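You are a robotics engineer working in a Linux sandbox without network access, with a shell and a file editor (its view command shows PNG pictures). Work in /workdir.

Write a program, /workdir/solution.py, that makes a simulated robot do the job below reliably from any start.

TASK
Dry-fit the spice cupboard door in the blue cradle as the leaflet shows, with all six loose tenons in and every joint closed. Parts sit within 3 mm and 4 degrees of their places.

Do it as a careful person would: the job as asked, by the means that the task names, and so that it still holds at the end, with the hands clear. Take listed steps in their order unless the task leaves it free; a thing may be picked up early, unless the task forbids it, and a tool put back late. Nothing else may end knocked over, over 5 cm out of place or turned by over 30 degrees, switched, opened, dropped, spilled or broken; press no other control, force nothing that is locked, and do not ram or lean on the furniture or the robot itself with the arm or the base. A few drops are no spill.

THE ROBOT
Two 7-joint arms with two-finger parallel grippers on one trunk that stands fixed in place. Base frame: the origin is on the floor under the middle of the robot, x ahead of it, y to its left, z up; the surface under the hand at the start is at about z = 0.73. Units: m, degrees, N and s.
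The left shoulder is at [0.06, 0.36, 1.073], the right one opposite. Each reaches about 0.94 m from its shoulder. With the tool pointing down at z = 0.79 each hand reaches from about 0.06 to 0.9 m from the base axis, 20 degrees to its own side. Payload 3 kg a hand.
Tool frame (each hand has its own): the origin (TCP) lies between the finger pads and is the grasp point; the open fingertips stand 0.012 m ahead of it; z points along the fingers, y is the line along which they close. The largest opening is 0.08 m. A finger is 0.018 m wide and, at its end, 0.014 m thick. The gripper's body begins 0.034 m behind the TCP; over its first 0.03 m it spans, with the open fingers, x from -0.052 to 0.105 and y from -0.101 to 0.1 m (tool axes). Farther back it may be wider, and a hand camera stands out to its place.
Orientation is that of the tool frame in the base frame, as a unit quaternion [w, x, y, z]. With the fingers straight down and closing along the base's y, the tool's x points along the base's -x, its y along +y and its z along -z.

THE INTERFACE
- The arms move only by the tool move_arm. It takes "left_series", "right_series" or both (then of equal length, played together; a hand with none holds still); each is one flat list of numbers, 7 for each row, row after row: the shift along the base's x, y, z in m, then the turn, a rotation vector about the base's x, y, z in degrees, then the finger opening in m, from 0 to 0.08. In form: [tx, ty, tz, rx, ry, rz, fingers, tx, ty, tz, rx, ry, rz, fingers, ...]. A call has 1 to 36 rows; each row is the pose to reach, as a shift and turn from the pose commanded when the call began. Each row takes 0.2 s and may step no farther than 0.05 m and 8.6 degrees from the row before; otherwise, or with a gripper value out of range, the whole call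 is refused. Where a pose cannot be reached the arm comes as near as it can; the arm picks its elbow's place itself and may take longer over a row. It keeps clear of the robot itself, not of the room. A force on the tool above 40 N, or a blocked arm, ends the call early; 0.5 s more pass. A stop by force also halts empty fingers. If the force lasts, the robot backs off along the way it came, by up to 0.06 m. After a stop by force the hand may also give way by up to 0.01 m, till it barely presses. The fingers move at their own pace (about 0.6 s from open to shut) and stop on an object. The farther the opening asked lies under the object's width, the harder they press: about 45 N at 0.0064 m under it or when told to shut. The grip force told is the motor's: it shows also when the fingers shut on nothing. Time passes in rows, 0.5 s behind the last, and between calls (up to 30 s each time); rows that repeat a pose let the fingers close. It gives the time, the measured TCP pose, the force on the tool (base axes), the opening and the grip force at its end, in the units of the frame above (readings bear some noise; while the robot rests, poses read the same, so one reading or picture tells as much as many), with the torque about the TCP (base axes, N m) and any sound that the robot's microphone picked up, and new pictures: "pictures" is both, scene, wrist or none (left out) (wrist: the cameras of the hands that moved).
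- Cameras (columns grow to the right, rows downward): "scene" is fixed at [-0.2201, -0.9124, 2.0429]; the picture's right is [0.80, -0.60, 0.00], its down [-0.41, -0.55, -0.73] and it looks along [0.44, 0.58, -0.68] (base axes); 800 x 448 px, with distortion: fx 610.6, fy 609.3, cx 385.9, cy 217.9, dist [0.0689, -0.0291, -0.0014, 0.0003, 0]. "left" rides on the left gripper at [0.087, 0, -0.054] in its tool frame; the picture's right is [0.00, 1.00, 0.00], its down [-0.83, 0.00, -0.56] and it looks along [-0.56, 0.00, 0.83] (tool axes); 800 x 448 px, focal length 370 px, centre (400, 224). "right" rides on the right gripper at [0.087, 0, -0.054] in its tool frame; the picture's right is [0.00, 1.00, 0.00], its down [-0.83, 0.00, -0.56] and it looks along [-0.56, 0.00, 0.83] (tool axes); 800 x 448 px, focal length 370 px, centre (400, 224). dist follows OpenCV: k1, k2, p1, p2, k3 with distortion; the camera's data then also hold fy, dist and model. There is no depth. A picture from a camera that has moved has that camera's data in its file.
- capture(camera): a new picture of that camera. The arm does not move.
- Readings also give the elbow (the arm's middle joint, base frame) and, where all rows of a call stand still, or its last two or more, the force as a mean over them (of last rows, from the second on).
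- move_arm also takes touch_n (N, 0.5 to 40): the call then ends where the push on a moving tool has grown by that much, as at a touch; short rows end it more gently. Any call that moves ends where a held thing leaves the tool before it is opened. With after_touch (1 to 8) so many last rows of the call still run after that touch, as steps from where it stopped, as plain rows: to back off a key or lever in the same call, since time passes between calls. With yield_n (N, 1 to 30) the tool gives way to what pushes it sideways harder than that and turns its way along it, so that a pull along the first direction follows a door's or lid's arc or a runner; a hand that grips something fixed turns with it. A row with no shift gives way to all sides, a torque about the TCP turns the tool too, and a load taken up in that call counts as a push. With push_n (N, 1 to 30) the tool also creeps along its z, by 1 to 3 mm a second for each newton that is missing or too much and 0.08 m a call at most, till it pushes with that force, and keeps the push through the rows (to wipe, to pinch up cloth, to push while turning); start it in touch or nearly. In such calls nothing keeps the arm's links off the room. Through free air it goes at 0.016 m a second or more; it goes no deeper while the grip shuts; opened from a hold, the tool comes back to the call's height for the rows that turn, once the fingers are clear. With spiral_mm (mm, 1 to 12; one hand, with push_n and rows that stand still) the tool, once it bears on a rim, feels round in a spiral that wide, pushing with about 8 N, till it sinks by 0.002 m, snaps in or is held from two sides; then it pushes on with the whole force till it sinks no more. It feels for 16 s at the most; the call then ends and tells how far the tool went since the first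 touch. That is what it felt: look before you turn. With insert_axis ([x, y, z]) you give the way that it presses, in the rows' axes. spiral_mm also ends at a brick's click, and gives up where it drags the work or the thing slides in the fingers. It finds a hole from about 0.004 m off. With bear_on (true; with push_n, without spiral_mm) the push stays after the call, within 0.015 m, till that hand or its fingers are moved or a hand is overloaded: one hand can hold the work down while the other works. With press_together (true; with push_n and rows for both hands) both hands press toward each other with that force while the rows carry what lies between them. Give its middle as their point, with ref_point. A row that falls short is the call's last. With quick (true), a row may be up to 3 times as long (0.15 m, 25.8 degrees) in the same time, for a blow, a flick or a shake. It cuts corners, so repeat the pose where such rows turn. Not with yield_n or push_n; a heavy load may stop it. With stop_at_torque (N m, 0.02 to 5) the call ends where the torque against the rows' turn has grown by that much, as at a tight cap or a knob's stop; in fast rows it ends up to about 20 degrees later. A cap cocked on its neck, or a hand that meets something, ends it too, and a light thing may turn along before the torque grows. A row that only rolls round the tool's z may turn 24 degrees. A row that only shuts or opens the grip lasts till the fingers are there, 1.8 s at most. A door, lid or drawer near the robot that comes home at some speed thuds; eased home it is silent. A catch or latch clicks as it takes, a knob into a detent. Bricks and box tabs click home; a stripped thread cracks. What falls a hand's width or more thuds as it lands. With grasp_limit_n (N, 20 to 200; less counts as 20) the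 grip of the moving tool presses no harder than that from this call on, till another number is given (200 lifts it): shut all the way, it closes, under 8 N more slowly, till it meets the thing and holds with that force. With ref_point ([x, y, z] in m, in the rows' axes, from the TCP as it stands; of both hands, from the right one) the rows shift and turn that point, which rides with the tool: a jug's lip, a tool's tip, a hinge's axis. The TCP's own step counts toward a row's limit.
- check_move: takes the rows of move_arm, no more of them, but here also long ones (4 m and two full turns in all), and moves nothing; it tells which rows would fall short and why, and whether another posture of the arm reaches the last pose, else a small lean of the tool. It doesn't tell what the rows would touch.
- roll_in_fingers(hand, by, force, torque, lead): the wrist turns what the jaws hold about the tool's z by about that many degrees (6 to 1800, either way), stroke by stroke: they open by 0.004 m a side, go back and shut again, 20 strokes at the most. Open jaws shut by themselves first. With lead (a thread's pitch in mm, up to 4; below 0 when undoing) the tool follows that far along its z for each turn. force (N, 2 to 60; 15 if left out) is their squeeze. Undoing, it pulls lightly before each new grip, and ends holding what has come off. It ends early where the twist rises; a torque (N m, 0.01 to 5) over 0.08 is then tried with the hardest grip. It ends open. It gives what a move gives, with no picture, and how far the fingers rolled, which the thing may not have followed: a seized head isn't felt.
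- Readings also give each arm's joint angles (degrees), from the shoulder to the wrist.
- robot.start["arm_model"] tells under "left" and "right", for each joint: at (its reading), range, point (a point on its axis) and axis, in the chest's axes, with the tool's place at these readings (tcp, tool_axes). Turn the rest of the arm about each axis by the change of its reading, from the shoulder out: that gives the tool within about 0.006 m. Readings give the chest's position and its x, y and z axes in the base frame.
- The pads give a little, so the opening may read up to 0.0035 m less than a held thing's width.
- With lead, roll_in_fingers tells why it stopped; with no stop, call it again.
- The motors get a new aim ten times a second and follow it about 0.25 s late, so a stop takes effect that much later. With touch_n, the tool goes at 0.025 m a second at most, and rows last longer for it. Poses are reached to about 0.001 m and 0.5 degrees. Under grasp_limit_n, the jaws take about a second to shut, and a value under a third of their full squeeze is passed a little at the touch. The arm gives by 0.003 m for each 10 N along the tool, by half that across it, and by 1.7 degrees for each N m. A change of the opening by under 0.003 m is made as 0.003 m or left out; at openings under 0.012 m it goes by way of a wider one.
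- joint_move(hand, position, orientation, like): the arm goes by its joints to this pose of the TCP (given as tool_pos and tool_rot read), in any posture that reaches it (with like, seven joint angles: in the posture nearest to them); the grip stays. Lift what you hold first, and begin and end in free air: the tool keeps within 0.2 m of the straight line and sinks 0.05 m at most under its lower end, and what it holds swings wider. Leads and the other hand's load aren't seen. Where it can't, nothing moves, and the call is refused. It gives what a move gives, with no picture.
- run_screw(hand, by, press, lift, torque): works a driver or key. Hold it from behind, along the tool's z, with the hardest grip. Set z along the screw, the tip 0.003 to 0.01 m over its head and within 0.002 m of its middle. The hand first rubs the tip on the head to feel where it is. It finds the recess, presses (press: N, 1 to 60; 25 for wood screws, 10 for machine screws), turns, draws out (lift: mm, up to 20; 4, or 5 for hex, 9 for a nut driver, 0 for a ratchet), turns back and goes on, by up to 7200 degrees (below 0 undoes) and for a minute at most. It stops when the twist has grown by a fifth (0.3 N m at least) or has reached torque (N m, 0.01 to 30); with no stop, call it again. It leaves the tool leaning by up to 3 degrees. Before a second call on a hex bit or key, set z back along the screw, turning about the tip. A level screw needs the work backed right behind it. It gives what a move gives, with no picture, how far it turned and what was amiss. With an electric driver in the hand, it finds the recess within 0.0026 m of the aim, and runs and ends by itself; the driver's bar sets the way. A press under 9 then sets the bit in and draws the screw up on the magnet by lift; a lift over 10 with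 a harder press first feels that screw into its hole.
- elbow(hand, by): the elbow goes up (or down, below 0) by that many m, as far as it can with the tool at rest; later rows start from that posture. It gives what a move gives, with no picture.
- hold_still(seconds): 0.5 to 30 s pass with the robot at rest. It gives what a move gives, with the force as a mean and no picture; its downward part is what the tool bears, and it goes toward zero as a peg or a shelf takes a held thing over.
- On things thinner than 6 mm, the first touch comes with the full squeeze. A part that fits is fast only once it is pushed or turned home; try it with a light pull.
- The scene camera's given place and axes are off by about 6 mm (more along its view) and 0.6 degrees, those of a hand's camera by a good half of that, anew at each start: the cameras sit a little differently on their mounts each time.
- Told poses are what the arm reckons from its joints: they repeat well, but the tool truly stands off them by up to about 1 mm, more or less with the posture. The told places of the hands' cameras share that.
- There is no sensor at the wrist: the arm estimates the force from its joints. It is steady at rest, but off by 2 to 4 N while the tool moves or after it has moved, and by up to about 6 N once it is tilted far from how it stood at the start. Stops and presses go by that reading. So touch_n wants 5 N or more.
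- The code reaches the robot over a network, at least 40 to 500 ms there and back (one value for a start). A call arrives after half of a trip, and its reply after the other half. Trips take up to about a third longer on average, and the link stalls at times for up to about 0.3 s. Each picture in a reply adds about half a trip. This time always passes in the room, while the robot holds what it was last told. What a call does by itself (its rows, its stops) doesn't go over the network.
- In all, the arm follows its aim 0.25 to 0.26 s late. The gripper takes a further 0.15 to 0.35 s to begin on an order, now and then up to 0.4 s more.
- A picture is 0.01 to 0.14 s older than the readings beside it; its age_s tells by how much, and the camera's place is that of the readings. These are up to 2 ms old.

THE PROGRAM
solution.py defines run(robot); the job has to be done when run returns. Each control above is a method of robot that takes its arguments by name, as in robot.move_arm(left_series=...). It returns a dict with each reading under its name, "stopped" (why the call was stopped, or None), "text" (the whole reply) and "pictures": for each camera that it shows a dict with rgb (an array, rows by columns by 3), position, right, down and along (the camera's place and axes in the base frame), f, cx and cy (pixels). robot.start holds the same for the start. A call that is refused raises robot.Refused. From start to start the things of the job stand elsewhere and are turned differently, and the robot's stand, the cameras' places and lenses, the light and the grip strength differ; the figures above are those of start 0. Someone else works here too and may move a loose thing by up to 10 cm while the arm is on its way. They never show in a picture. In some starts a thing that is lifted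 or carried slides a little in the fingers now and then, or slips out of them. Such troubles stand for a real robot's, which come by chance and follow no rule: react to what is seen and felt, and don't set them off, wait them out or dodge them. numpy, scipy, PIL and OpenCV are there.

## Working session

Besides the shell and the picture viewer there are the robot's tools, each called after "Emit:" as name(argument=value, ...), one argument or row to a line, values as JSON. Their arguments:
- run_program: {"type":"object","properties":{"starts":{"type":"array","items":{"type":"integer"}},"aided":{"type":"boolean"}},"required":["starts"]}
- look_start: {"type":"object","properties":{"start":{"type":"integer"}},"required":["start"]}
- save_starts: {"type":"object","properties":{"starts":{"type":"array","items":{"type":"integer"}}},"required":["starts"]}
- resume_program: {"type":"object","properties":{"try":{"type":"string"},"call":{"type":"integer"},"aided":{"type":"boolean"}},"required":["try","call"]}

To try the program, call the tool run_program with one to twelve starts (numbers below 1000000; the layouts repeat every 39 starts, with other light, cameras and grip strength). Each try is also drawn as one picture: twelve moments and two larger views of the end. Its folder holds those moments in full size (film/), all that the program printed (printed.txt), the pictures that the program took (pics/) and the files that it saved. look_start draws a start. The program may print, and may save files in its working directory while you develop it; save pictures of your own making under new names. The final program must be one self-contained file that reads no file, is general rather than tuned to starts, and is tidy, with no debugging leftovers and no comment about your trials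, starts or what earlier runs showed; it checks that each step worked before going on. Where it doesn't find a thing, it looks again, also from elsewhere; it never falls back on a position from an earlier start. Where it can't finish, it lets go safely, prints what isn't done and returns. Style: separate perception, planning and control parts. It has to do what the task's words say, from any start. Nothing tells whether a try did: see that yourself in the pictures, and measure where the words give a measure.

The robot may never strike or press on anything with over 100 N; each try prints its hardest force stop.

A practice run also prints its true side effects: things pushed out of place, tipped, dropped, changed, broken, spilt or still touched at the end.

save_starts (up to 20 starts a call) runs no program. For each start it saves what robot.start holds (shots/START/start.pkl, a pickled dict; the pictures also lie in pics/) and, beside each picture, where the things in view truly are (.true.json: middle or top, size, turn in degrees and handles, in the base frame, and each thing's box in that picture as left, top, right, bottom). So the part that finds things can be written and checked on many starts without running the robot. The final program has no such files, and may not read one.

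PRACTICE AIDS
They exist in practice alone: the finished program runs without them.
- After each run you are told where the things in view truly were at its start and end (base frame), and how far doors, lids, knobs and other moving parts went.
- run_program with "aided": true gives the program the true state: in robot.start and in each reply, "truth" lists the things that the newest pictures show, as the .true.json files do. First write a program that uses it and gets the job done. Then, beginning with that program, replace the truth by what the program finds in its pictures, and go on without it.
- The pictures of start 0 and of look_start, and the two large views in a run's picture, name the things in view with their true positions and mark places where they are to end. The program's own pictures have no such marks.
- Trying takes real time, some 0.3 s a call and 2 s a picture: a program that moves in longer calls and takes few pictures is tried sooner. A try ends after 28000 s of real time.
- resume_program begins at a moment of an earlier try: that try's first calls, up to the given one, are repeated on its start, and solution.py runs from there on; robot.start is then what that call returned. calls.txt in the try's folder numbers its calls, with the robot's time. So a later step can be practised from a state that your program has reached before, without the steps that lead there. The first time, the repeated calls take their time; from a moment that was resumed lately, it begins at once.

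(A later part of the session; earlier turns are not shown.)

```bash
cd /workdir && ls && wc -l src/*.py dev/*.py && cat build.sh && cat src/a_geometry.py src/b_kit.py
```

```text
all.txt
build.sh
dev
mont.py
pics
runs
shots
solution.py
src
start0
v
   144 src/a_geometry.py
    96 src/b_kit.py
   322 src/c_fit.py
   233 src/d_find.py
   360 src/e_plan.py
   145 src/f_arm.py
   278 src/g_job.py
    11 dev/compl.py
   106 dev/geofit.py
    89 dev/geofit2.py
    48 dev/load.py
    11 dev/mont.py
    43 dev/padfit.py
    32 dev/plantest.py
    16 dev/rect.py
     6 dev/show.py
    10 dev/slidetest.py
   123 dev/tail.py
    34 dev/xlib.py
  2107 total
#!/bin/bash
cd /workdir
if [ "$1" = final ]; then cat src/*.py > solution.py; else cat src/*.py dev/tail.py > solution.py; fi
python3 -c "import ast;ast.parse(open('solution.py').read())" && wc -l solution.py
"""Dry-fit the spice cupboard door in the blue cradle, in the order of the leaflet.

The file has four parts: geometry (shapes of the kit), perception (fitting those
shapes to the hand cameras' pictures), planning (grasps, reach, clearance) and
control (arm moves and the job itself).

Poses of things are kept in the kit frame: origin on the board under the middle
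of the cradle, x away from the robot, y along the cradle to the left, z up.
Lengths are in m, angles in degrees unless a name says otherwise.
"""
import itertools

import cv2
import numpy as np
from scipy.spatial import cKDTree
from scipy.spatial.transform import Rotation

# =============================================================================
# Geometry
# =============================================================================

MM = 0.001
DEG = np.pi / 180
X, Y, Z = np.eye(3)


def rotation(rotvec):
    return Rotation.from_rotvec(np.array(rotvec, float)).as_matrix()


def rotvec_of(matrix):
    return Rotation.from_matrix(matrix).as_rotvec()


def turn(axis, degrees):
    return rotation(axis * degrees * DEG)


def unit(v):
    return v / np.maximum(np.linalg.norm(v, axis=-1, keepdims=True), 1e-12)


class Pose:
    """A rigid transform; `a @ b` chains two of them and `a(points)` maps points."""

    def __init__(self, t=(0, 0, 0), R=None):
        self.t = np.array(t, float)
        self.R = np.eye(3) if R is None else np.array(R, float)

    def __matmul__(self, other):
        return Pose(self.R @ other.t + self.t, self.R @ other.R)

    def __call__(self, points):
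        return np.asarray(points) @ self.R.T + self.t

    @property
    def inv(self):
        return Pose(-self.R.T @ self.t, self.R.T)

    @property
    def yaw(self):
        return np.arctan2(self.R[1, 0], self.R[0, 0]) / DEG

    @property
    def lean(self):
        """Angle between this pose's z axis and the vertical."""
        return np.arccos(np.clip(self.R[2, 2], -1, 1)) / DEG

    def shifted(self, by):
        return Pose(self.t + by, self.R)

    def nudged(self, step):
        """Moved by a shift and a turn (radians), both in its own axes."""
        return self @ Pose(step[:3], rotation(step[3:]))

    def step_to(self, other):
        rel = self.inv @ other
        return np.r_[rel.t, rotvec_of(rel.R)]


def upright(x, y, z, yaw=0.0):
    return Pose((x, y, z), turn(Z, yaw))


class Shape:
    """Straight edges (to match pictures) and solid boxes (for hiding and clearance).

    An edge holds its two ends, the normals of the two faces that meet there and
    its rounding radius. The builders take millimetres.
    """

    def __init__(self):
        self.edges = np.zeros((0, 4, 3))
        self.radii = np.zeros(0)
        self.boxes = np.zeros((0, 2, 3))

    @property
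    def vagueness(self):
        """How far from its place each edge may appear: rounded ones, and feet in their own shadow, the most."""
        foot = (np.abs(self.edges[:, :2, 2]).max(1) < 1.5 * MM) & (self.edges[:, 2:, 2].min(1) < -0.9)
        return 0.04 * MM + 0.12 * self.radii + 0.5 * MM * foot

    def edge(self, a, b, n1, n2, radius=0.0):
        row = [np.array(a) * MM, np.array(b) * MM, n1, n2]
        self.edges = np.concatenate([self.edges, [row]])
        self.radii = np.append(self.radii, radius * MM)

    def solid(self, xs, ys, zs):
        box = np.sort(np.array([xs, ys, zs], float), axis=1).T * MM
        self.boxes = np.concatenate([self.boxes, [box]])
        return self

    def prism(self, outline, axis, span, radius=0.0):
        """Edges of an outline, given in the two axes that follow `axis`, drawn out along it."""
        w, u, v = np.roll(np.eye(3), -axis, axis=0)
        corners = np.array([a * u + b * v for a, b in outline])
        following = np.roll(corners, -1, axis=0)
        sense = np.sign(np.cross(corners, following).sum(axis=0) @ w)
        normals = unit(np.cross(following - corners, w)) * sense
        low, high = sorted(span)
        for i, (a, b) in enumerate(zip(corners, following)):
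            self.edge(a + low * w, b + low * w, normals[i], -w, radius)
            self.edge(a + high * w, b + high * w, normals[i], w, radius)
            if np.cross(normals[i - 1], normals[i]) @ w * sense > 0:
                self.edge(a + low * w, a + high * w, normals[i - 1], normals[i], radius)
        return self

    def block(self, xs, ys, zs, radius=0.0):
        (x0, x1), (y0, y1), span = [(min(s) + radius, max(s) - radius) for s in (xs, ys, zs)]
        self.prism([(x0, y0), (x1, y0), (x1, y1), (x0, y1)], 2, span, radius)
        return self.solid(*[(min(s) + radius / 2, max(s) - radius / 2) for s in (xs, ys, zs)])

    def line(self, a, b, z):
        """An edge drawn on a level face: the top face if z is above zero, else the bottom."""
        up = Z * np.sign(z)
        self.edge((*a, z), (*b, z), up, up)

    def mouth(self, x, y, size_x, size_y, z):
        """The rim of a rectangular pocket."""
        corners = [(x + i * size_x / 2, y + j * size_y / 2) for i, j in ((-1, -1), (1, -1), (1, 1), (-1, 1))]
        for a, b in zip(corners, corners[1:] + corners[:1]):
            self.line(a, b, z)
        return self



SIZES = {kind: np.array(size) * MM for kind, size in {
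    "bottom stile": (330, 20, 45), "top stile": (330, 20, 45),
    "end rail": (48, 20, 125), "twin rail": (48, 20, 125),
    "tenon": (22, 8, 40), "panel": (104, 6, 138)}.items()}
RAILS = ("end rail", "twin rail")
GRIP_DEPTHS = {kind: 16.3 * MM if kind == "tenon" else 26 * MM for kind in SIZES}
JOINTS = (141, 0, -141)
MORTISE_LENGTH, MORTISE_WIDTH, GROOVE_WIDTH, GROOVE_DEPTH = 23, 8.5, 7, 8
BOARD_X, BOARD_Y, BOARD_THICKNESS = (-250, 130), (-460, 460), 9
TENON_POCKETS = list(itertools.product((-180, -125), (-245, -292, -339)))
PANEL_SLOTS = [(-10, -290), (50, -290)]
STILE_NOTCHES = (-190, -120)
RACK_FLOOR = 4
TABLE_HEIGHT = 0.73


def kit_shape():
    """The board with the cradle and the racks that are fixed on it."""
    kit = Shape().block((-50, 50), (-185, 185), (0, 12), 1)
    for end in (-1, 1):
        for side in (-1, 1):
            cheek = [(12, side * 10.7), (31, side * 10.7), (36, side * 13.4), (36, side * 24), (12, side * 32)]
            kit.prism(cheek, 1, (end * 80, end * 130)).solid((side * 10.7, side * 25), (end * 80, end * 130), (12, 33))
        stop = [(end * y, z) for y, z in ((166, 12), (166, 31), (170, 36), (182, 36), (182, 12))]
        kit.prism(stop, 0, (-20, 20)).solid((-20, 20), (end * 166, end * 182), (12, 33))
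        teeth = ((-215, -201), (-179, -131), (-109, -95))
        comb = [(z, x) for left, right in teeth for z, x in ((RACK_FLOOR, left), (18, left), (18, right), (RACK_FLOOR, right))]
        kit.prism([(0, -215), *comb[1:-1], (0, -95)], 1, (end * 98, end * 122))
        for xs, top in [((-215, -95), RACK_FLOOR)] + [(xs, 18) for xs in teeth]:
            kit.solid(xs, (end * 98, end * 122), (0, top))
    kit.block((-170, 10), (230, 310), (0, 32))
    for x in (-15, -80, -145):
        kit.mouth(x, 270, 22.4, 50.4, 32)
    kit.block((-28, 68), (-358, -222), (0, 28))
    for x, y in PANEL_SLOTS:
        kit.mouth(x, y, 8.4, 107, 28)
    kit.block((-200, -105), (-364, -220), (0, 19))
    for x, y in TENON_POCKETS:
        kit.mouth(x, y, 10.4, 24.4, 19)
    kit.mouth(np.mean(BOARD_X), 0, np.ptp(BOARD_X), np.ptp(BOARD_Y), 0.01)
    return kit.solid(BOARD_X, BOARD_Y, (-BOARD_THICKNESS, 0))


def stile_shape(groove_face):
    """A stile with its groove and mortises on top (1) or underneath (-1)."""
    top, floor = 22.5 * groove_face, (22.5 - GROOVE_DEPTH) * groove_face
    long, wide, groove = MORTISE_LENGTH / 2, MORTISE_WIDTH / 2, GROOVE_WIDTH / 2
    stile = Shape().prism([(-165, -10), (165, -10), (165, 10), (-165, 10)], 2, (-22.5, 22.5))
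    stile.solid((-165, 165), (-10, 10), (-top, floor))
    for side in (-1, 1):
        stile.solid((-165, 165), (side * groove, side * 10), (floor, top))
        stile.solid((side * (JOINTS[0] + long), side * 165), (-10, 10), (floor, top))
        stile.line((side * (JOINTS[0] + long), -wide), (side * (JOINTS[0] + long), wide), top)
        for joint in JOINTS:
            stile.line((joint - long, side * wide), (joint + long, side * wide), top)
        for x in (long, JOINTS[0] - long):
            stile.line((side * x, -groove), (side * x, groove), floor)
        for end in (-1, 1):
            stile.line((end * long, side * groove), (end * (JOINTS[0] - long), side * groove), top)
    return stile


def rail_shape(grooved):
    """A rail with a mortise in each end and a groove in the edges listed (1 for +x, -1 for -x)."""
    rail, outline, groove, floor = Shape(), [], GROOVE_WIDTH / 2, 24 - GROOVE_DEPTH
    for side in (1, -1):
        notch = [(24, -groove), (floor, -groove), (floor, groove), (24, groove)] if side in grooved else []
        outline += [(side * x, side * y) for x, y in [(24, -10), *notch, (24, 10)]]
        rail.solid((-24, 24), (side * groove, side * 10), (-62.5, 62.5))
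        rail.mouth(0, 0, MORTISE_LENGTH, MORTISE_WIDTH, side * 62.5)
    rail.solid((-floor if -1 in grooved else -24, floor), (-10, 10), (-62.5, 62.5))
    return rail.prism(outline, 2, (-62.5, 62.5))


def fingertip_shape():
    """The lines that a hand camera sees on its own fully open fingers, in the tool frame."""
    lines = [((41.5, 8.1), (52, 8.1)), ((41, -6.9), (49, -6.9)), ((49.1, 8.1), (49.1, -6.9)), ((53.9, 4), (54, -8))]
    fingertips = Shape()
    for side, line in itertools.product((-1, 1), lines):
        fingertips.edge(*[(9.45, side * y, z) for y, z in line], X, X)
    return fingertips


SHAPES = {
    "kit": kit_shape(), "fingertips": fingertip_shape(),
    "bottom stile": stile_shape(1), "top stile": stile_shape(-1),
    "end rail": rail_shape((1,)), "twin rail": rail_shape((1, -1)),
    "tenon": Shape().block((-11, 11), (-4, 4), (-20, 20), 2.2),
    "panel": Shape().block((-52, 52), (-3, 3), (-69, 69), 2)}


def standing(kind, x, y, floor, yaw=90.0):
    """The pose of a part that stands on a floor; millimetres."""
    return upright(x * MM, y * MM, floor * MM + SIZES[kind][2] / 2, yaw)
```

```bash
cd /workdir && cat src/c_fit.py
```

```text
# =============================================================================
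# Perception
# =============================================================================

class Body:
    """A shape at a pose: in the kit frame, or in the tool frame of the arm that is its `holder`.

    `play` tells how far, in its own axes, a touch may shift it, and `doubt` how far it may be off now.
    """

    def __init__(self, kind, pose, play=None, holder=None):
        self.kind, self.shape = kind, SHAPES[kind]
        self.put(pose, play, holder)

    def put(self, pose, play, holder=None):
        self.pose, self.play, self.doubt, self.holder = pose, play, play, holder
        self.as_put = pose

    def unsettle(self, share=1.0):
        self.doubt = np.maximum(self.doubt, share * self.play)

    @property
    def place(self):
        """The pose in the kit frame, also while it is held."""
        return self.holder.tool @ self.pose if self.holder else self.pose


def finger_shape(gap):
    """Generous solids around both fingers, in the tool frame."""
    shape, half = Shape(), gap / MM / 2
    for side in (-1, 1):
        shape.solid((-10.5, 10.5), (side * (half + 0.8), side * (half + 17)), (-10, 14))
        shape.solid((-13, 13), (side * (half + 5), side * (half + 32)), (-40, -4))
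    return shape


class Calibration:
    """What is known of one arm: its camera's true mount and where it sees the kit."""

    def __init__(self, told_mount):
        self.told_mount = told_mount
        self.start_from(Pose((0, 0, TABLE_HEIGHT + BOARD_THICKNESS * MM)))

    def start_from(self, kit):
        self.mount, self.kit = self.told_mount, kit
        self.doubt()

    def doubt(self):
        self.covariance = np.diag(np.r_[spread((3, 3, 4), 0.4), spread((8, 8, 3), (0.2, 0.2, 1.5))] ** 2)


def spread(shift_mm, turn_deg):
    """Standard deviations of the six freedoms of a pose."""
    return np.r_[np.ones(3) * shift_mm * MM, np.ones(3) * turn_deg * DEG]


ARM_ERROR = spread(0.7, 0.12)
FIXED = spread(0.001, 0.001)


class View:
    """A hand camera's picture, with the estimate of where the tool truly was."""

    def __init__(self, picture, hand, told, gap, calibration):
        self.hand, self.told, self.calibration = hand, told, calibration
        self.fingers = finger_shape(gap)
        self.image = cv2.GaussianBlur(np.asarray(picture["rgb"], np.float32), (0, 0), 0.7)
        self.height, self.width = self.image.shape[:2]
        self.focal = picture["f"]
        self.centre = np.array([picture["cx"], picture["cy"]]) - 0.5
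        self.arm_error, self.doubt = Pose(), ARM_ERROR

    def follow(self, earlier):
        """Start from the arm's error in an earlier view, the more the nearer that was taken."""
        kept = np.exp(-np.sum((earlier.told.step_to(self.told) / spread(250, 50)) ** 2))
        self.arm_error = Pose().nudged(kept * Pose().step_to(earlier.arm_error))
        self.doubt = np.sqrt((kept * earlier.doubt) ** 2 + (1 - kept ** 2) * ARM_ERROR ** 2 + (0.15 * ARM_ERROR) ** 2)

    @property
    def tool(self):
        return self.calibration.kit.inv @ self.told @ self.arm_error

    @property
    def camera(self):
        return self.tool @ self.calibration.mount

    @property
    def frame(self):
        """Maps kit poses to the arm's own readings, as they hold near this view."""
        return self.told @ self.tool.inv

    def carries(self, body):
        return body.holder is not None and body.holder.hand == self.hand

    def to_camera(self, body):
        return self.calibration.mount.inv @ body.pose if self.carries(body) else self.camera.inv @ body.place

    def pixels(self, points):
        return points[..., :2] / np.maximum(points[..., 2:], 1e-3) * self.focal + self.centre

    def colours(self, pixels):
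        """Colours at an array of pixel positions of shape (rows, columns, 2)."""
        return cv2.remap(self.image, pixels.astype(np.float32), None, cv2.INTER_LINEAR)

    def open_area(self):
        """A mask of the picture that is 1 but for its border and the fingers."""
        mask = np.pad(np.ones((self.height - 8, self.width - 8), np.float32), 4)
        for box in self.fingers.boxes:
            corners = self.calibration.mount.inv(list(itertools.product(*box.T)))
            cv2.fillConvexPoly(mask, cv2.convexHull(self.pixels(corners).astype(np.int32)), 0)
        return mask


def camera_pose(picture):
    axes = np.array([picture["right"], picture["down"], picture["along"]]).T
    return Pose(picture["position"], Rotation.from_matrix(axes).as_matrix())


def hidden(points, pose, boxes, slack=0.25 * MM):
    """Which points (camera frame) lie behind or inside boxes that stand at `pose`."""
    origin = pose.inv.t
    rays = points @ pose.R
    rays = np.where(np.abs(rays) < 1e-9, 1e-9, rays)[:, None]
    a, b = (boxes[:, 0] + slack - origin) / rays, (boxes[:, 1] - slack - origin) / rays
    enter, leave = np.minimum(a, b).max(-1), np.maximum(a, b).min(-1)
    return ((enter < leave) & (enter < 1) & (leave > 0)).any(-1)


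def edge_points(view, body, pitch):
    """Points along the edges of a body that face the camera; rounded edges count only in outline.

    Returns the points and their edges' directions in the body's frame, and the edges' numbers.
    """
    pose = view.to_camera(body)
    edges, radii = body.shape.edges, body.shape.radii
    eye = pose.inv.t
    along = unit(edges[:, 1] - edges[:, 0])
    sight = eye - edges[:, 0]
    front = (edges[:, 2:] * sight[:, None]).sum(-1) > 0
    shown = front.any(1) & ((radii == 0) | ~front.all(1))
    outward = unit(np.cross(along, sight))
    outward *= (np.sign((outward * edges[:, 2:].sum(1)).sum(-1)) * radii)[:, None]
    a, b = pose(edges[:, 0] + outward), pose(edges[:, 1] + outward)

    wide, high = (view.centre - 6) / view.focal
    walls = np.array([[1, 0, wide], [-1, 0, wide], [0, 1, high], [0, -1, high]])
    da, db = a @ walls.T, b @ walls.T
    cut = da / np.where(np.abs(da - db) < 1e-12, 1e-12, da - db)
    first, last = np.where(da < 0, cut, 0).max(1), np.where(db < 0, cut, 1).min(1)
    shown &= ~((da < 0) & (db < 0)).any(1) & (first < last)
    a, b = a + (b - a) * first[:, None], a + (b - a) * last[:, None]
    length = np.linalg.norm(view.pixels(a) - view.pixels(b), axis=1)
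    margin = np.where(radii > 0, 0, 2.5)
    counts = np.where(shown & (length > 2 * margin + 1), np.ceil((length - 2 * margin) / pitch), 0).astype(int)

    number = np.repeat(np.arange(len(edges)), counts)
    rank = np.arange(counts.sum()) - np.repeat(np.cumsum(counts) - counts, counts)
    a, b, length, margin = a[number], b[number], length[number], margin[number]
    s = ((margin + (length - 2 * margin) * (rank + 0.5) / counts[number]) / length)[:, None]
    s = s * a[:, 2:] / (s * a[:, 2:] + (1 - s) * b[:, 2:])
    return pose.inv(a + (b - a) * s), along[number], number


def image_normals(points, directions):
    """Unit normals, in the picture, of lines through camera-frame points."""
    return unit(np.cross(points, directions)[..., :2])


class Samples:
    """The edge points of some bodies that a view should show, with the image edges near them."""

    def __init__(self, view, bodies, others=(), pitch=4.0):
        self.view, self.bodies = view, list(bodies)
        found = [edge_points(view, body, pitch) for body in self.bodies]
        self.local, self.along, self.edge = (np.concatenate(column) for column in zip(*found))
        self.owner = np.concatenate([np.full(len(f[0]), i) for i, f in enumerate(found)])
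        self.vagueness = np.concatenate([body.shape.vagueness[f[2]] for body, f in zip(self.bodies, found)])
        points = self.points()
        clear = ~hidden(points, view.calibration.mount.inv, view.fingers.boxes)
        clear |= np.array([body.kind == "fingertips" for body in self.bodies])[self.owner]
        for body in dict.fromkeys([*self.bodies, *others]):
            clear &= ~hidden(points, view.to_camera(body), body.shape.boxes)
        self.keep(clear)
        self.keep(~self.crowded(pitch))

    def keep(self, chosen):
        self.local, self.along = self.local[chosen], self.along[chosen]
        self.edge, self.owner, self.vagueness = self.edge[chosen], self.owner[chosen], self.vagueness[chosen]
        points, directions = self.points(), self.along.copy()
        for i, body in enumerate(self.bodies):
            directions[self.owner == i] = self.along[self.owner == i] @ self.view.to_camera(body).R.T
        self.pixels, self.normals = self.view.pixels(points), image_normals(points, directions)
        self.scale = self.view.focal / points[:, 2]
        self.zoom = np.clip(0.13 / points[:, 2], 1, 2.5)

    def points(self):
        points = np.zeros_like(self.local)
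        for i, body in enumerate(self.bodies):
            points[self.owner == i] = self.view.to_camera(body)(self.local[self.owner == i])
        return points

    def crowded(self, pitch):
        """Points with another, parallel edge so near that the two blur into one."""
        i, j = cKDTree(self.pixels).query_pairs(pitch + 1, output_type="ndarray").T
        apart = np.abs(((self.pixels[i] - self.pixels[j]) * self.normals[i]).sum(1))
        parallel = np.abs((self.normals[i] * self.normals[j]).sum(1)) > 0.9
        close = parallel & (apart > 0.5) & (apart < 2.8)
        return np.isin(np.arange(len(self.local)), np.r_[i[close], j[close]])

    def search(self, reach):
        """Find the image edges within `reach` pixels of each point, across its edge; more for near points."""
        reach = np.ceil(reach * self.zoom.max())
        offsets = np.arange(-reach - 2, reach + 2.1, 0.5)
        line = self.pixels[:, None] + offsets[:, None] * self.normals[:, None]
        tangent = (self.normals[:, ::-1] * (1, -1))[:, None]
        profile = sum(self.view.colours(line + k * tangent) for k in (-1.5, -0.5, 0.5, 1.5)) / 4
        slope = np.linalg.norm(profile[:, 3:] - profile[:, :-3], axis=-1)
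        offsets = (offsets[3:] + offsets[:-3]) / 2
        level = (profile[:, 3:] + profile[:, :-3]).mean(-1) / 2
        before, here, after = slope[:, :-2], slope[:, 1:-1], slope[:, 2:]
        strongest = cv2.dilate(slope, np.ones((1, 15), np.uint8))[:, 1:-1]
        peak = (here >= before) & (here > after) & (here > 0.35 * strongest) & (here > 5)
        relative = here / (level[:, 1:-1] + 25)
        self.strength = np.where(peak, relative ** 2 / (relative ** 2 + 0.1 ** 2), 0)
        bend = np.minimum(before - 2 * here + after, -1e-6)
        self.found = offsets[1:-1] + 0.25 * np.clip((before - after) / bend, -1, 1)

    def match(self, blur):
        """Each point's distance to its image edge, in pixels, and the trust in that match."""
        moved = ((self.view.pixels(self.points()) - self.pixels) * self.normals).sum(1)
        misses = self.found - moved[:, None]
        weights = self.strength * np.exp(-0.5 * (misses / (blur * self.zoom[:, None])) ** 2)
        total = weights.sum(1)
        return (weights * misses).sum(1) / (total + 1e-9), total / (total + 0.08)

    def jacobian(self, points, frame):
        """Pixel motion across the edges per nudge of a frame (given in camera axes) that carries them."""
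        pull = np.c_[self.normals, -(self.normals * points[:, :2]).sum(1) / points[:, 2]]
        pull *= self.view.focal / points[:, 2:]
        return np.c_[pull @ frame.R, np.cross(points - frame.t, pull) @ frame.R]

    def weights(self):
        """Points of one edge err together, so a long edge counts for less than its points."""
        _, group, size = np.unique(self.owner * 1000 + self.edge, return_inverse=True, return_counts=True)
        return 1 / (0.5 ** 2 + (0.1 ** 2 + (self.vagueness * self.scale) ** 2) * size[group])


class Evidence:
    """How many edge points of a body should show, and how many of them do."""

    def __init__(self, points=0, agreeing=0):
        self.points, self.agreeing = int(points), int(agreeing)

    def __add__(self, other):
        return Evidence(self.points + other.points, self.agreeing + other.agreeing)

    @property
    def share(self):
        return self.agreeing / max(self.points, 1)

    @property
    def weight(self):
        return self.agreeing - 0.5 * self.points

    @property
    def confirms(self):
        return self.points >= 12 and self.share >= 0.55

    @property
    def denies(self):
        return self.points >= 30 and self.share < 0.35


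def fit_view(view, bodies, loose, others=(), steady=False, calibrate=False, blur=2.5):
    """Adjust the view and the `loose` bodies (body: spread) till their edges match the picture.

    `others` only hide edges. A `steady` view is left as it is. With `calibrate`, the camera's
    mount and the kit's place are adjusted as well. Returns the Evidence for each body.
    """
    cal = view.calibration
    unknown = [(view, "arm_error")] + [(body, "pose") for body in loose]
    variance = np.concatenate([FIXED if steady else view.doubt, *loose.values()]) ** 2
    information = np.diag(1 / variance)
    if calibrate:
        unknown += [(cal, "mount"), (cal, "kit")]
        information = np.pad(information, (0, 12))
        information[-12:, -12:] = np.linalg.inv(cal.covariance)
    priors = [getattr(*slot) for slot in unknown]

    for schedule in (np.geomspace(blur, 1.2, 7), np.geomspace(1.2, 0.6, 5)):
        samples = Samples(view, bodies, others)
        if len(samples.local) < 4:
            return {body: Evidence() for body in bodies}
        samples.search(2.5 * schedule[0])
        standing = np.array([not view.carries(body) for body in bodies])[samples.owner, None]
        for width in schedule:
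            points = samples.points()
            columns = [-samples.jacobian(points, cal.mount.inv) * standing]
            columns += [samples.jacobian(points, view.to_camera(body)) * (samples.owner == bodies.index(body))[:, None]
                        for body in loose]
            if calibrate:
                columns += [-samples.jacobian(points, Pose()), samples.jacobian(points, view.camera.inv) * standing]
            J = np.hstack(columns)
            misses, trust = samples.match(width)
            weighted = J.T * trust * samples.weights()
            drift = np.concatenate([prior.step_to(getattr(*slot)) for prior, slot in zip(priors, unknown)])
            covariance = np.linalg.inv(weighted @ J + information)
            step = covariance @ (weighted @ misses - information @ drift)
            for slot, part in zip(unknown, step.reshape(-1, 6)):
                setattr(*slot, getattr(*slot).nudged(part))
    if calibrate:
        cal.covariance = covariance[-12:, -12:]
    doubts = np.sqrt(np.diag(covariance)).reshape(-1, 6)
    view.doubt = view.doubt if steady else doubts[0]
    for body, doubt in zip(loose, doubts[1:]):
        body.doubt = np.maximum(doubt, 0.25 * body.play)

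    misses, trust = samples.match(0.8)
    agree = (trust > 0.5) & (np.abs(misses) < samples.zoom)
    return {body: Evidence((samples.owner == i).sum(), agree[samples.owner == i].sum())
            for i, body in enumerate(bodies)}
```

```bash
cd /workdir && cat src/d_find.py
```

```text
class Window:
    """A level rectangle of the kit frame, cut into square cells; rows run along y."""

    def __init__(self, xs, ys, cell):
        self.cell = cell
        self.xy = np.stack(np.meshgrid(np.arange(*xs, cell), np.arange(*ys, cell)), axis=-1).astype(np.float32)

    def edge_field(self, views, height):
        """The direction of picture edges at that height (as a doubled angle), averaged over the views."""
        points = np.dstack([self.xy, np.full(self.xy.shape[:2], height)])
        total, seen = np.zeros(self.xy.shape, np.float32), np.zeros(self.xy.shape[:2], np.float32)
        for view in views:
            local = view.camera.inv(points)
            pixels = view.pixels(local).astype(np.float32)
            shown = cv2.remap(view.open_area(), pixels, None, cv2.INTER_NEAREST) * (local[..., 2] > 0.03)
            gy, gx = np.gradient(np.log(view.colours(pixels) + 20), axis=(0, 1))
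            xx, yy, xy = (gx * gx).sum(-1), (gy * gy).sum(-1), (gx * gy).sum(-1)
            total += np.dstack([xx - yy, 2 * xy]) * (shown / (xx + yy + 0.1 ** 2))[..., None]
            seen += shown
        return cv2.GaussianBlur(total / np.maximum(seen, 1)[..., None], (0, 0), 0.8)


def level_outline(shape, pose, cell):
    """Points and direction angles along a shape's upper, level edges, grouped by height."""
    levels = {}
    for (a, b, *normals), radius in zip(shape.edges, shape.radii):
        a, b, normals = pose(a), pose(b), np.array(normals) @ pose.R.T
        if abs(a[2] - b[2]) < 0.1 * MM and normals[:, 2].max() > 0.99:
            count = int(np.ceil(np.linalg.norm(b - a) / cell))
            points = a + np.outer((np.arange(count) + 0.5) / count, b - a) + 0.7 * radius * normals.sum(0)
            angle = np.arctan2(b[1] - a[1], b[0] - a[0])
            levels.setdefault(round(points[0, 2], 3), []).extend((x, y, angle) for x, y, _ in points)
    return {height: np.array(rows) for height, rows in levels.items()}


def scan(views, shape, rest, window, yaws, count):
    """The likeliest places in a window for a shape that has the height and attitude of `rest`.

    Returns up to `count` pairs of a score (0 to 1) and a pose, best first.
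    """
    levels = level_outline(shape, rest, window.cell)
    fields = {height: cv2.split(window.edge_field(views, height)) for height in levels}
    best, best_yaw = np.zeros((2, *window.xy.shape[:2]), np.float32)
    for yaw in yaws:
        score = 0
        for height, outline in levels.items():
            cells = np.rint(outline[:, :2] @ turn(Z, yaw)[:2, :2].T / window.cell).astype(int)
            half, doubled = np.abs(cells).max(0), 2 * (outline[:, 2] + yaw * DEG)
            for field, weights in zip(fields[height], (-np.cos(doubled), -np.sin(doubled))):
                kernel = np.zeros(2 * half[::-1] + 1, np.float32)
                np.add.at(kernel, tuple((cells + half).T[::-1]), weights)
                score = score + cv2.filter2D(field, -1, kernel, borderType=cv2.BORDER_CONSTANT)
        best_yaw[score > best] = yaw
        best = np.maximum(best, score)
    best /= sum(map(len, levels.values()))
    peaks = []
    while len(peaks) < count and best.max() > 0.08:
        row, column = np.unravel_index(best.argmax(), best.shape)
        peaks.append((best[row, column], upright(*window.xy[row, column], 0, best_yaw[row, column]) @ rest))
        cv2.circle(best, (int(column), int(row)), int(12 * MM / window.cell), 0, -1)
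    return peaks


def find_kit(views):
    """Where the kit is in the base frame, or None, from views that aren't calibrated yet."""
    window = Window((0.1, 1.15), (-0.8, 0.8), 4 * MM)
    peaks = scan(views, SHAPES["kit"], Pose(), window, np.arange(-30, 31, 1.5), 1)
    return views[0].calibration.kit @ peaks[0][1] if peaks and peaks[0][0] > 0.15 else None


def find_leaflet(views):
    """The pose of the leaflet's foot, or None."""
    foot = Shape()
    foot.line((0, -210), (0, 210), 0.01)
    window = Window((0.141, 0.22), (-0.16, 0.44), 2 * MM)
    peaks = scan(views, foot, Pose((0, 0, -4 * MM)), window, np.arange(-9, 9.1, 0.5), 1)
    return peaks[0][1].shifted(-5 * MM * Z) if peaks and peaks[0][0] > 0.15 else None


def groove_marks(rail, views):
    """How clearly the top of a rail shows a groove at its +x and its -x end, from 0 to 1."""
    spots = np.array([[(end * x, y, 62.5) for x, y in ((19.5, 0), (19.5, -6.8), (19.5, 6.8), (13.7, 0))]
                      for end in (1, -1)]) * MM
    marks = []
    for view in views:
        pixels = view.pixels(view.to_camera(rail)(spots)).astype(np.float32)
        if cv2.remap(view.open_area(), pixels, None, cv2.INTER_NEAREST).all():
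            colours = np.log(view.colours(pixels) + 20)
            marks.append(np.median(np.linalg.norm(colours[:, 1:] - colours[:, :1], axis=-1), axis=1))
    return np.minimum(np.array(marks) / 0.5, 1).mean(0) if marks else None


def identified(rail, views):
    """A body of the kind and facing that the views show for a rail, or None if they don't tell."""
    marks = groove_marks(rail, views)
    if marks is None or marks.max() < 0.4:
        return None
    if marks.min() > 0.4:
        return Body("twin rail", rail.pose, rail.play)
    return Body("end rail", rail.pose @ upright(0, 0, 0, 180 * marks.argmax()), rail.play)


STANDING = spread((2, 2, 0.2), (0.1, 0.05, 2))
RACKED = {"tenon": spread((0.4, 0.4, 0.1), (0.7, 0.5, 1)), "panel": spread((1, 1.5, 0.1), (1.5, 0.2, 0.5))}
SEATED = {"bottom stile": spread((1, 0.5, 0.1), (0.3, 0.02, 0.2)), "top stile": spread((1, 0.7, 0.5), (0.5, 0.2, 0.3)),
          "tenon": spread((0.4, 0.3, 0.3), (1, 1, 1)), "panel": spread((1.5, 0.6, 0.2), (0.3, 0.1, 0.4)),
          **dict.fromkeys(RAILS, spread((0.6, 0.5, 0.2), (0.3, 0.2, 1.2)))}


class Scene:
    """The kit and its parts, as last seen."""

    def __init__(self):
        self.kit = Body("kit", Pose())
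        self.parts = [Body("tenon", standing("tenon", x, y, RACK_FLOOR), RACKED["tenon"]) for x, y in TENON_POCKETS]
        self.parts += [Body("panel", standing("panel", x, y, RACK_FLOOR), RACKED["panel"]) for x, y in PANEL_SLOTS]
        self.parts += [Body(kind, standing(kind, x, 0, RACK_FLOOR), STANDING)
                       for kind, x in zip(("bottom stile", "top stile"), STILE_NOTCHES)]
        self.missing = ["end rail", "end rail", "twin rail"]
        self.leaflet = upright(BOARD_X[1] * MM + 0.012, 0.13, -BOARD_THICKNESS * MM)

    def observe(self, view):
        """Fit the whole scene to a view; returns the evidence for each body.

        A panel in the camera's own hand shows only its narrow edge, which tells too little.
        """
        edge_on = [part for part in self.parts if part.kind == "panel" and view.carries(part)]
        for part in self.parts:
            if part.holder and part not in edge_on:
                follow_slide(view, part)
        loose = {part: part.doubt for part in self.parts if part not in edge_on}
        return fit_view(view, [self.kit, *loose], loose, edge_on)

    def calibrate(self, views):
        """Settle one arm's calibration on its survey views; returns the evidence for the kit."""
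        both = [self.kit, Body("fingertips", Pose(), holder=views[0])]
        for bodies, blur in (([self.kit], 6), (both, 6), (both, 2.5)):
            views[0].calibration.doubt()
            evidence = Evidence()
            for view in views:
                view.arm_error, view.doubt = Pose(), ARM_ERROR
                evidence += fit_view(view, bodies, {}, self.parts, calibrate=True, blur=blur)[self.kit]
        for view in views:
            self.locate(view)
        return evidence

    def locate(self, view):
        """Work out from the kit alone where a view was taken."""
        view.arm_error, view.doubt = Pose(), ARM_ERROR
        return fit_view(view, [self.kit], {}, self.parts)[self.kit]

    def weigh(self, part, views):
        """Fit one part alone to the views that show most of it; returns the evidence for it."""
        others = [self.kit] + [other for other in self.parts if other is not part and not other.holder]
        shown = sorted(views, key=lambda view: len(Samples(view, [part], others).local))[-4:]
        for view in shown:
            fit_view(view, [part], {part: part.play}, others, steady=True)
        return sum((fit_view(view, [part], {part: part.play * 0.25}, others, steady=True, blur=1.5)[part]
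                    for view in shown), Evidence())

    def lose(self, part):
        self.parts.remove(part)
        self.missing.append(part.kind)

    def search(self, views, around=None):
        """Look in the views for the missing parts, everywhere or near a point."""
        xs, ys = (-0.38, 0.2), (-0.56, 0.56)
        if around is not None:
            xs, ys = np.add.outer(around[:2], (-0.3, 0.3))
        for family in (RAILS, ("bottom stile",), ("top stile",)):
            wanted = [kind for kind in self.missing if kind in family]
            if not wanted:
                continue
            found = [self.reading(family[-1], pose, views)
                     for pose in standing_places(family[-1], views, xs, ys, len(wanted) + 2)]
            for evidence, part in sorted(filter(None, found), key=lambda pair: -pair[0].weight):
                apart = all(np.linalg.norm((part.pose.t - other.pose.t)[:2]) > 0.018
                            for other in self.parts if not other.holder)
                if apart and part.kind in self.missing:
                    self.missing.remove(part.kind)
                    self.parts.append(part)

    def reading(self, kind, pose, views):
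        """The evidence for a part of that family at a pose and its body; None if it isn't there."""
        part = Body(kind, pose, STANDING)
        evidence = self.weigh(part, views)
        if kind in RAILS and evidence.share > 0.4:
            part = identified(part, views)
            evidence = self.weigh(part, views) if part else Evidence()
        return (evidence, part) if evidence.confirms else None


def standing_places(kind, views, xs, ys, count):
    """The likeliest poses of a part that stands on the board, on the table or in its rack."""
    length = SIZES[kind][0]
    window = Window(xs, ys, 1 * MM if length < 0.1 else 2 * MM)
    yaws = np.arange(0, 180, 4 * window.cell / length / DEG)
    peaks = []
    for floor in (0, -BOARD_THICKNESS) + (RACK_FLOOR,) * (kind not in RAILS):
        for score, pose in scan(views, SHAPES[kind], standing(kind, 0, 0, floor, 0), window, yaws, count):
            inset = min(np.ptp(span) / 2 - abs(at / MM - np.mean(span)) for at, span in zip(pose.t, (BOARD_X, BOARD_Y)))
            if inset < 0 if floor < 0 else inset > -10:
                peaks.append((score, pose))
    return [pose for _, pose in sorted(peaks, key=lambda peak: -peak[0])[:count]]


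def agreement(view, body, others=()):
    """How much better than by chance a body's edges match a picture as it stands."""
    samples = Samples(view, [body], others)
    if len(samples.local) < 4:
        return 0.0
    samples.search(3)
    misses, trust = samples.match(1.0)
    return (trust * np.exp(-0.5 * (misses / (1.2 * samples.zoom)) ** 2) - 0.5).sum()


def follow_slide(view, part):
    """Roughly find a held part, which may have slid down or swung in the fingers since they took it."""
    down = unit(-part.holder.tool.R[2] * (1, 0, 1))
    trials = {Body(part.kind, Pose(down * slide, turn(Y, swing)) @ part.as_put, part.play, part.holder):
              1.5 * (slide > 0) + 0.7 * abs(swing)
              for slide in np.arange(0, GRIP_DEPTHS[part.kind], MM) for swing in (0, -2, 2, -4, 4, -7, 7, -11, 11)}
    starts = {trial: trial.pose for trial in trials}

    def merit(trial):
        return agreement(view, trial) - trials[trial]

    finalists = dict.fromkeys([next(iter(trials)), *sorted(trials, key=merit)[-5:]])
    for trial in finalists:
        fit_view(view, [trial], {trial: trial.play}, steady=True)
    part.pose, part.doubt = starts[max(finalists, key=merit)], part.play
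```

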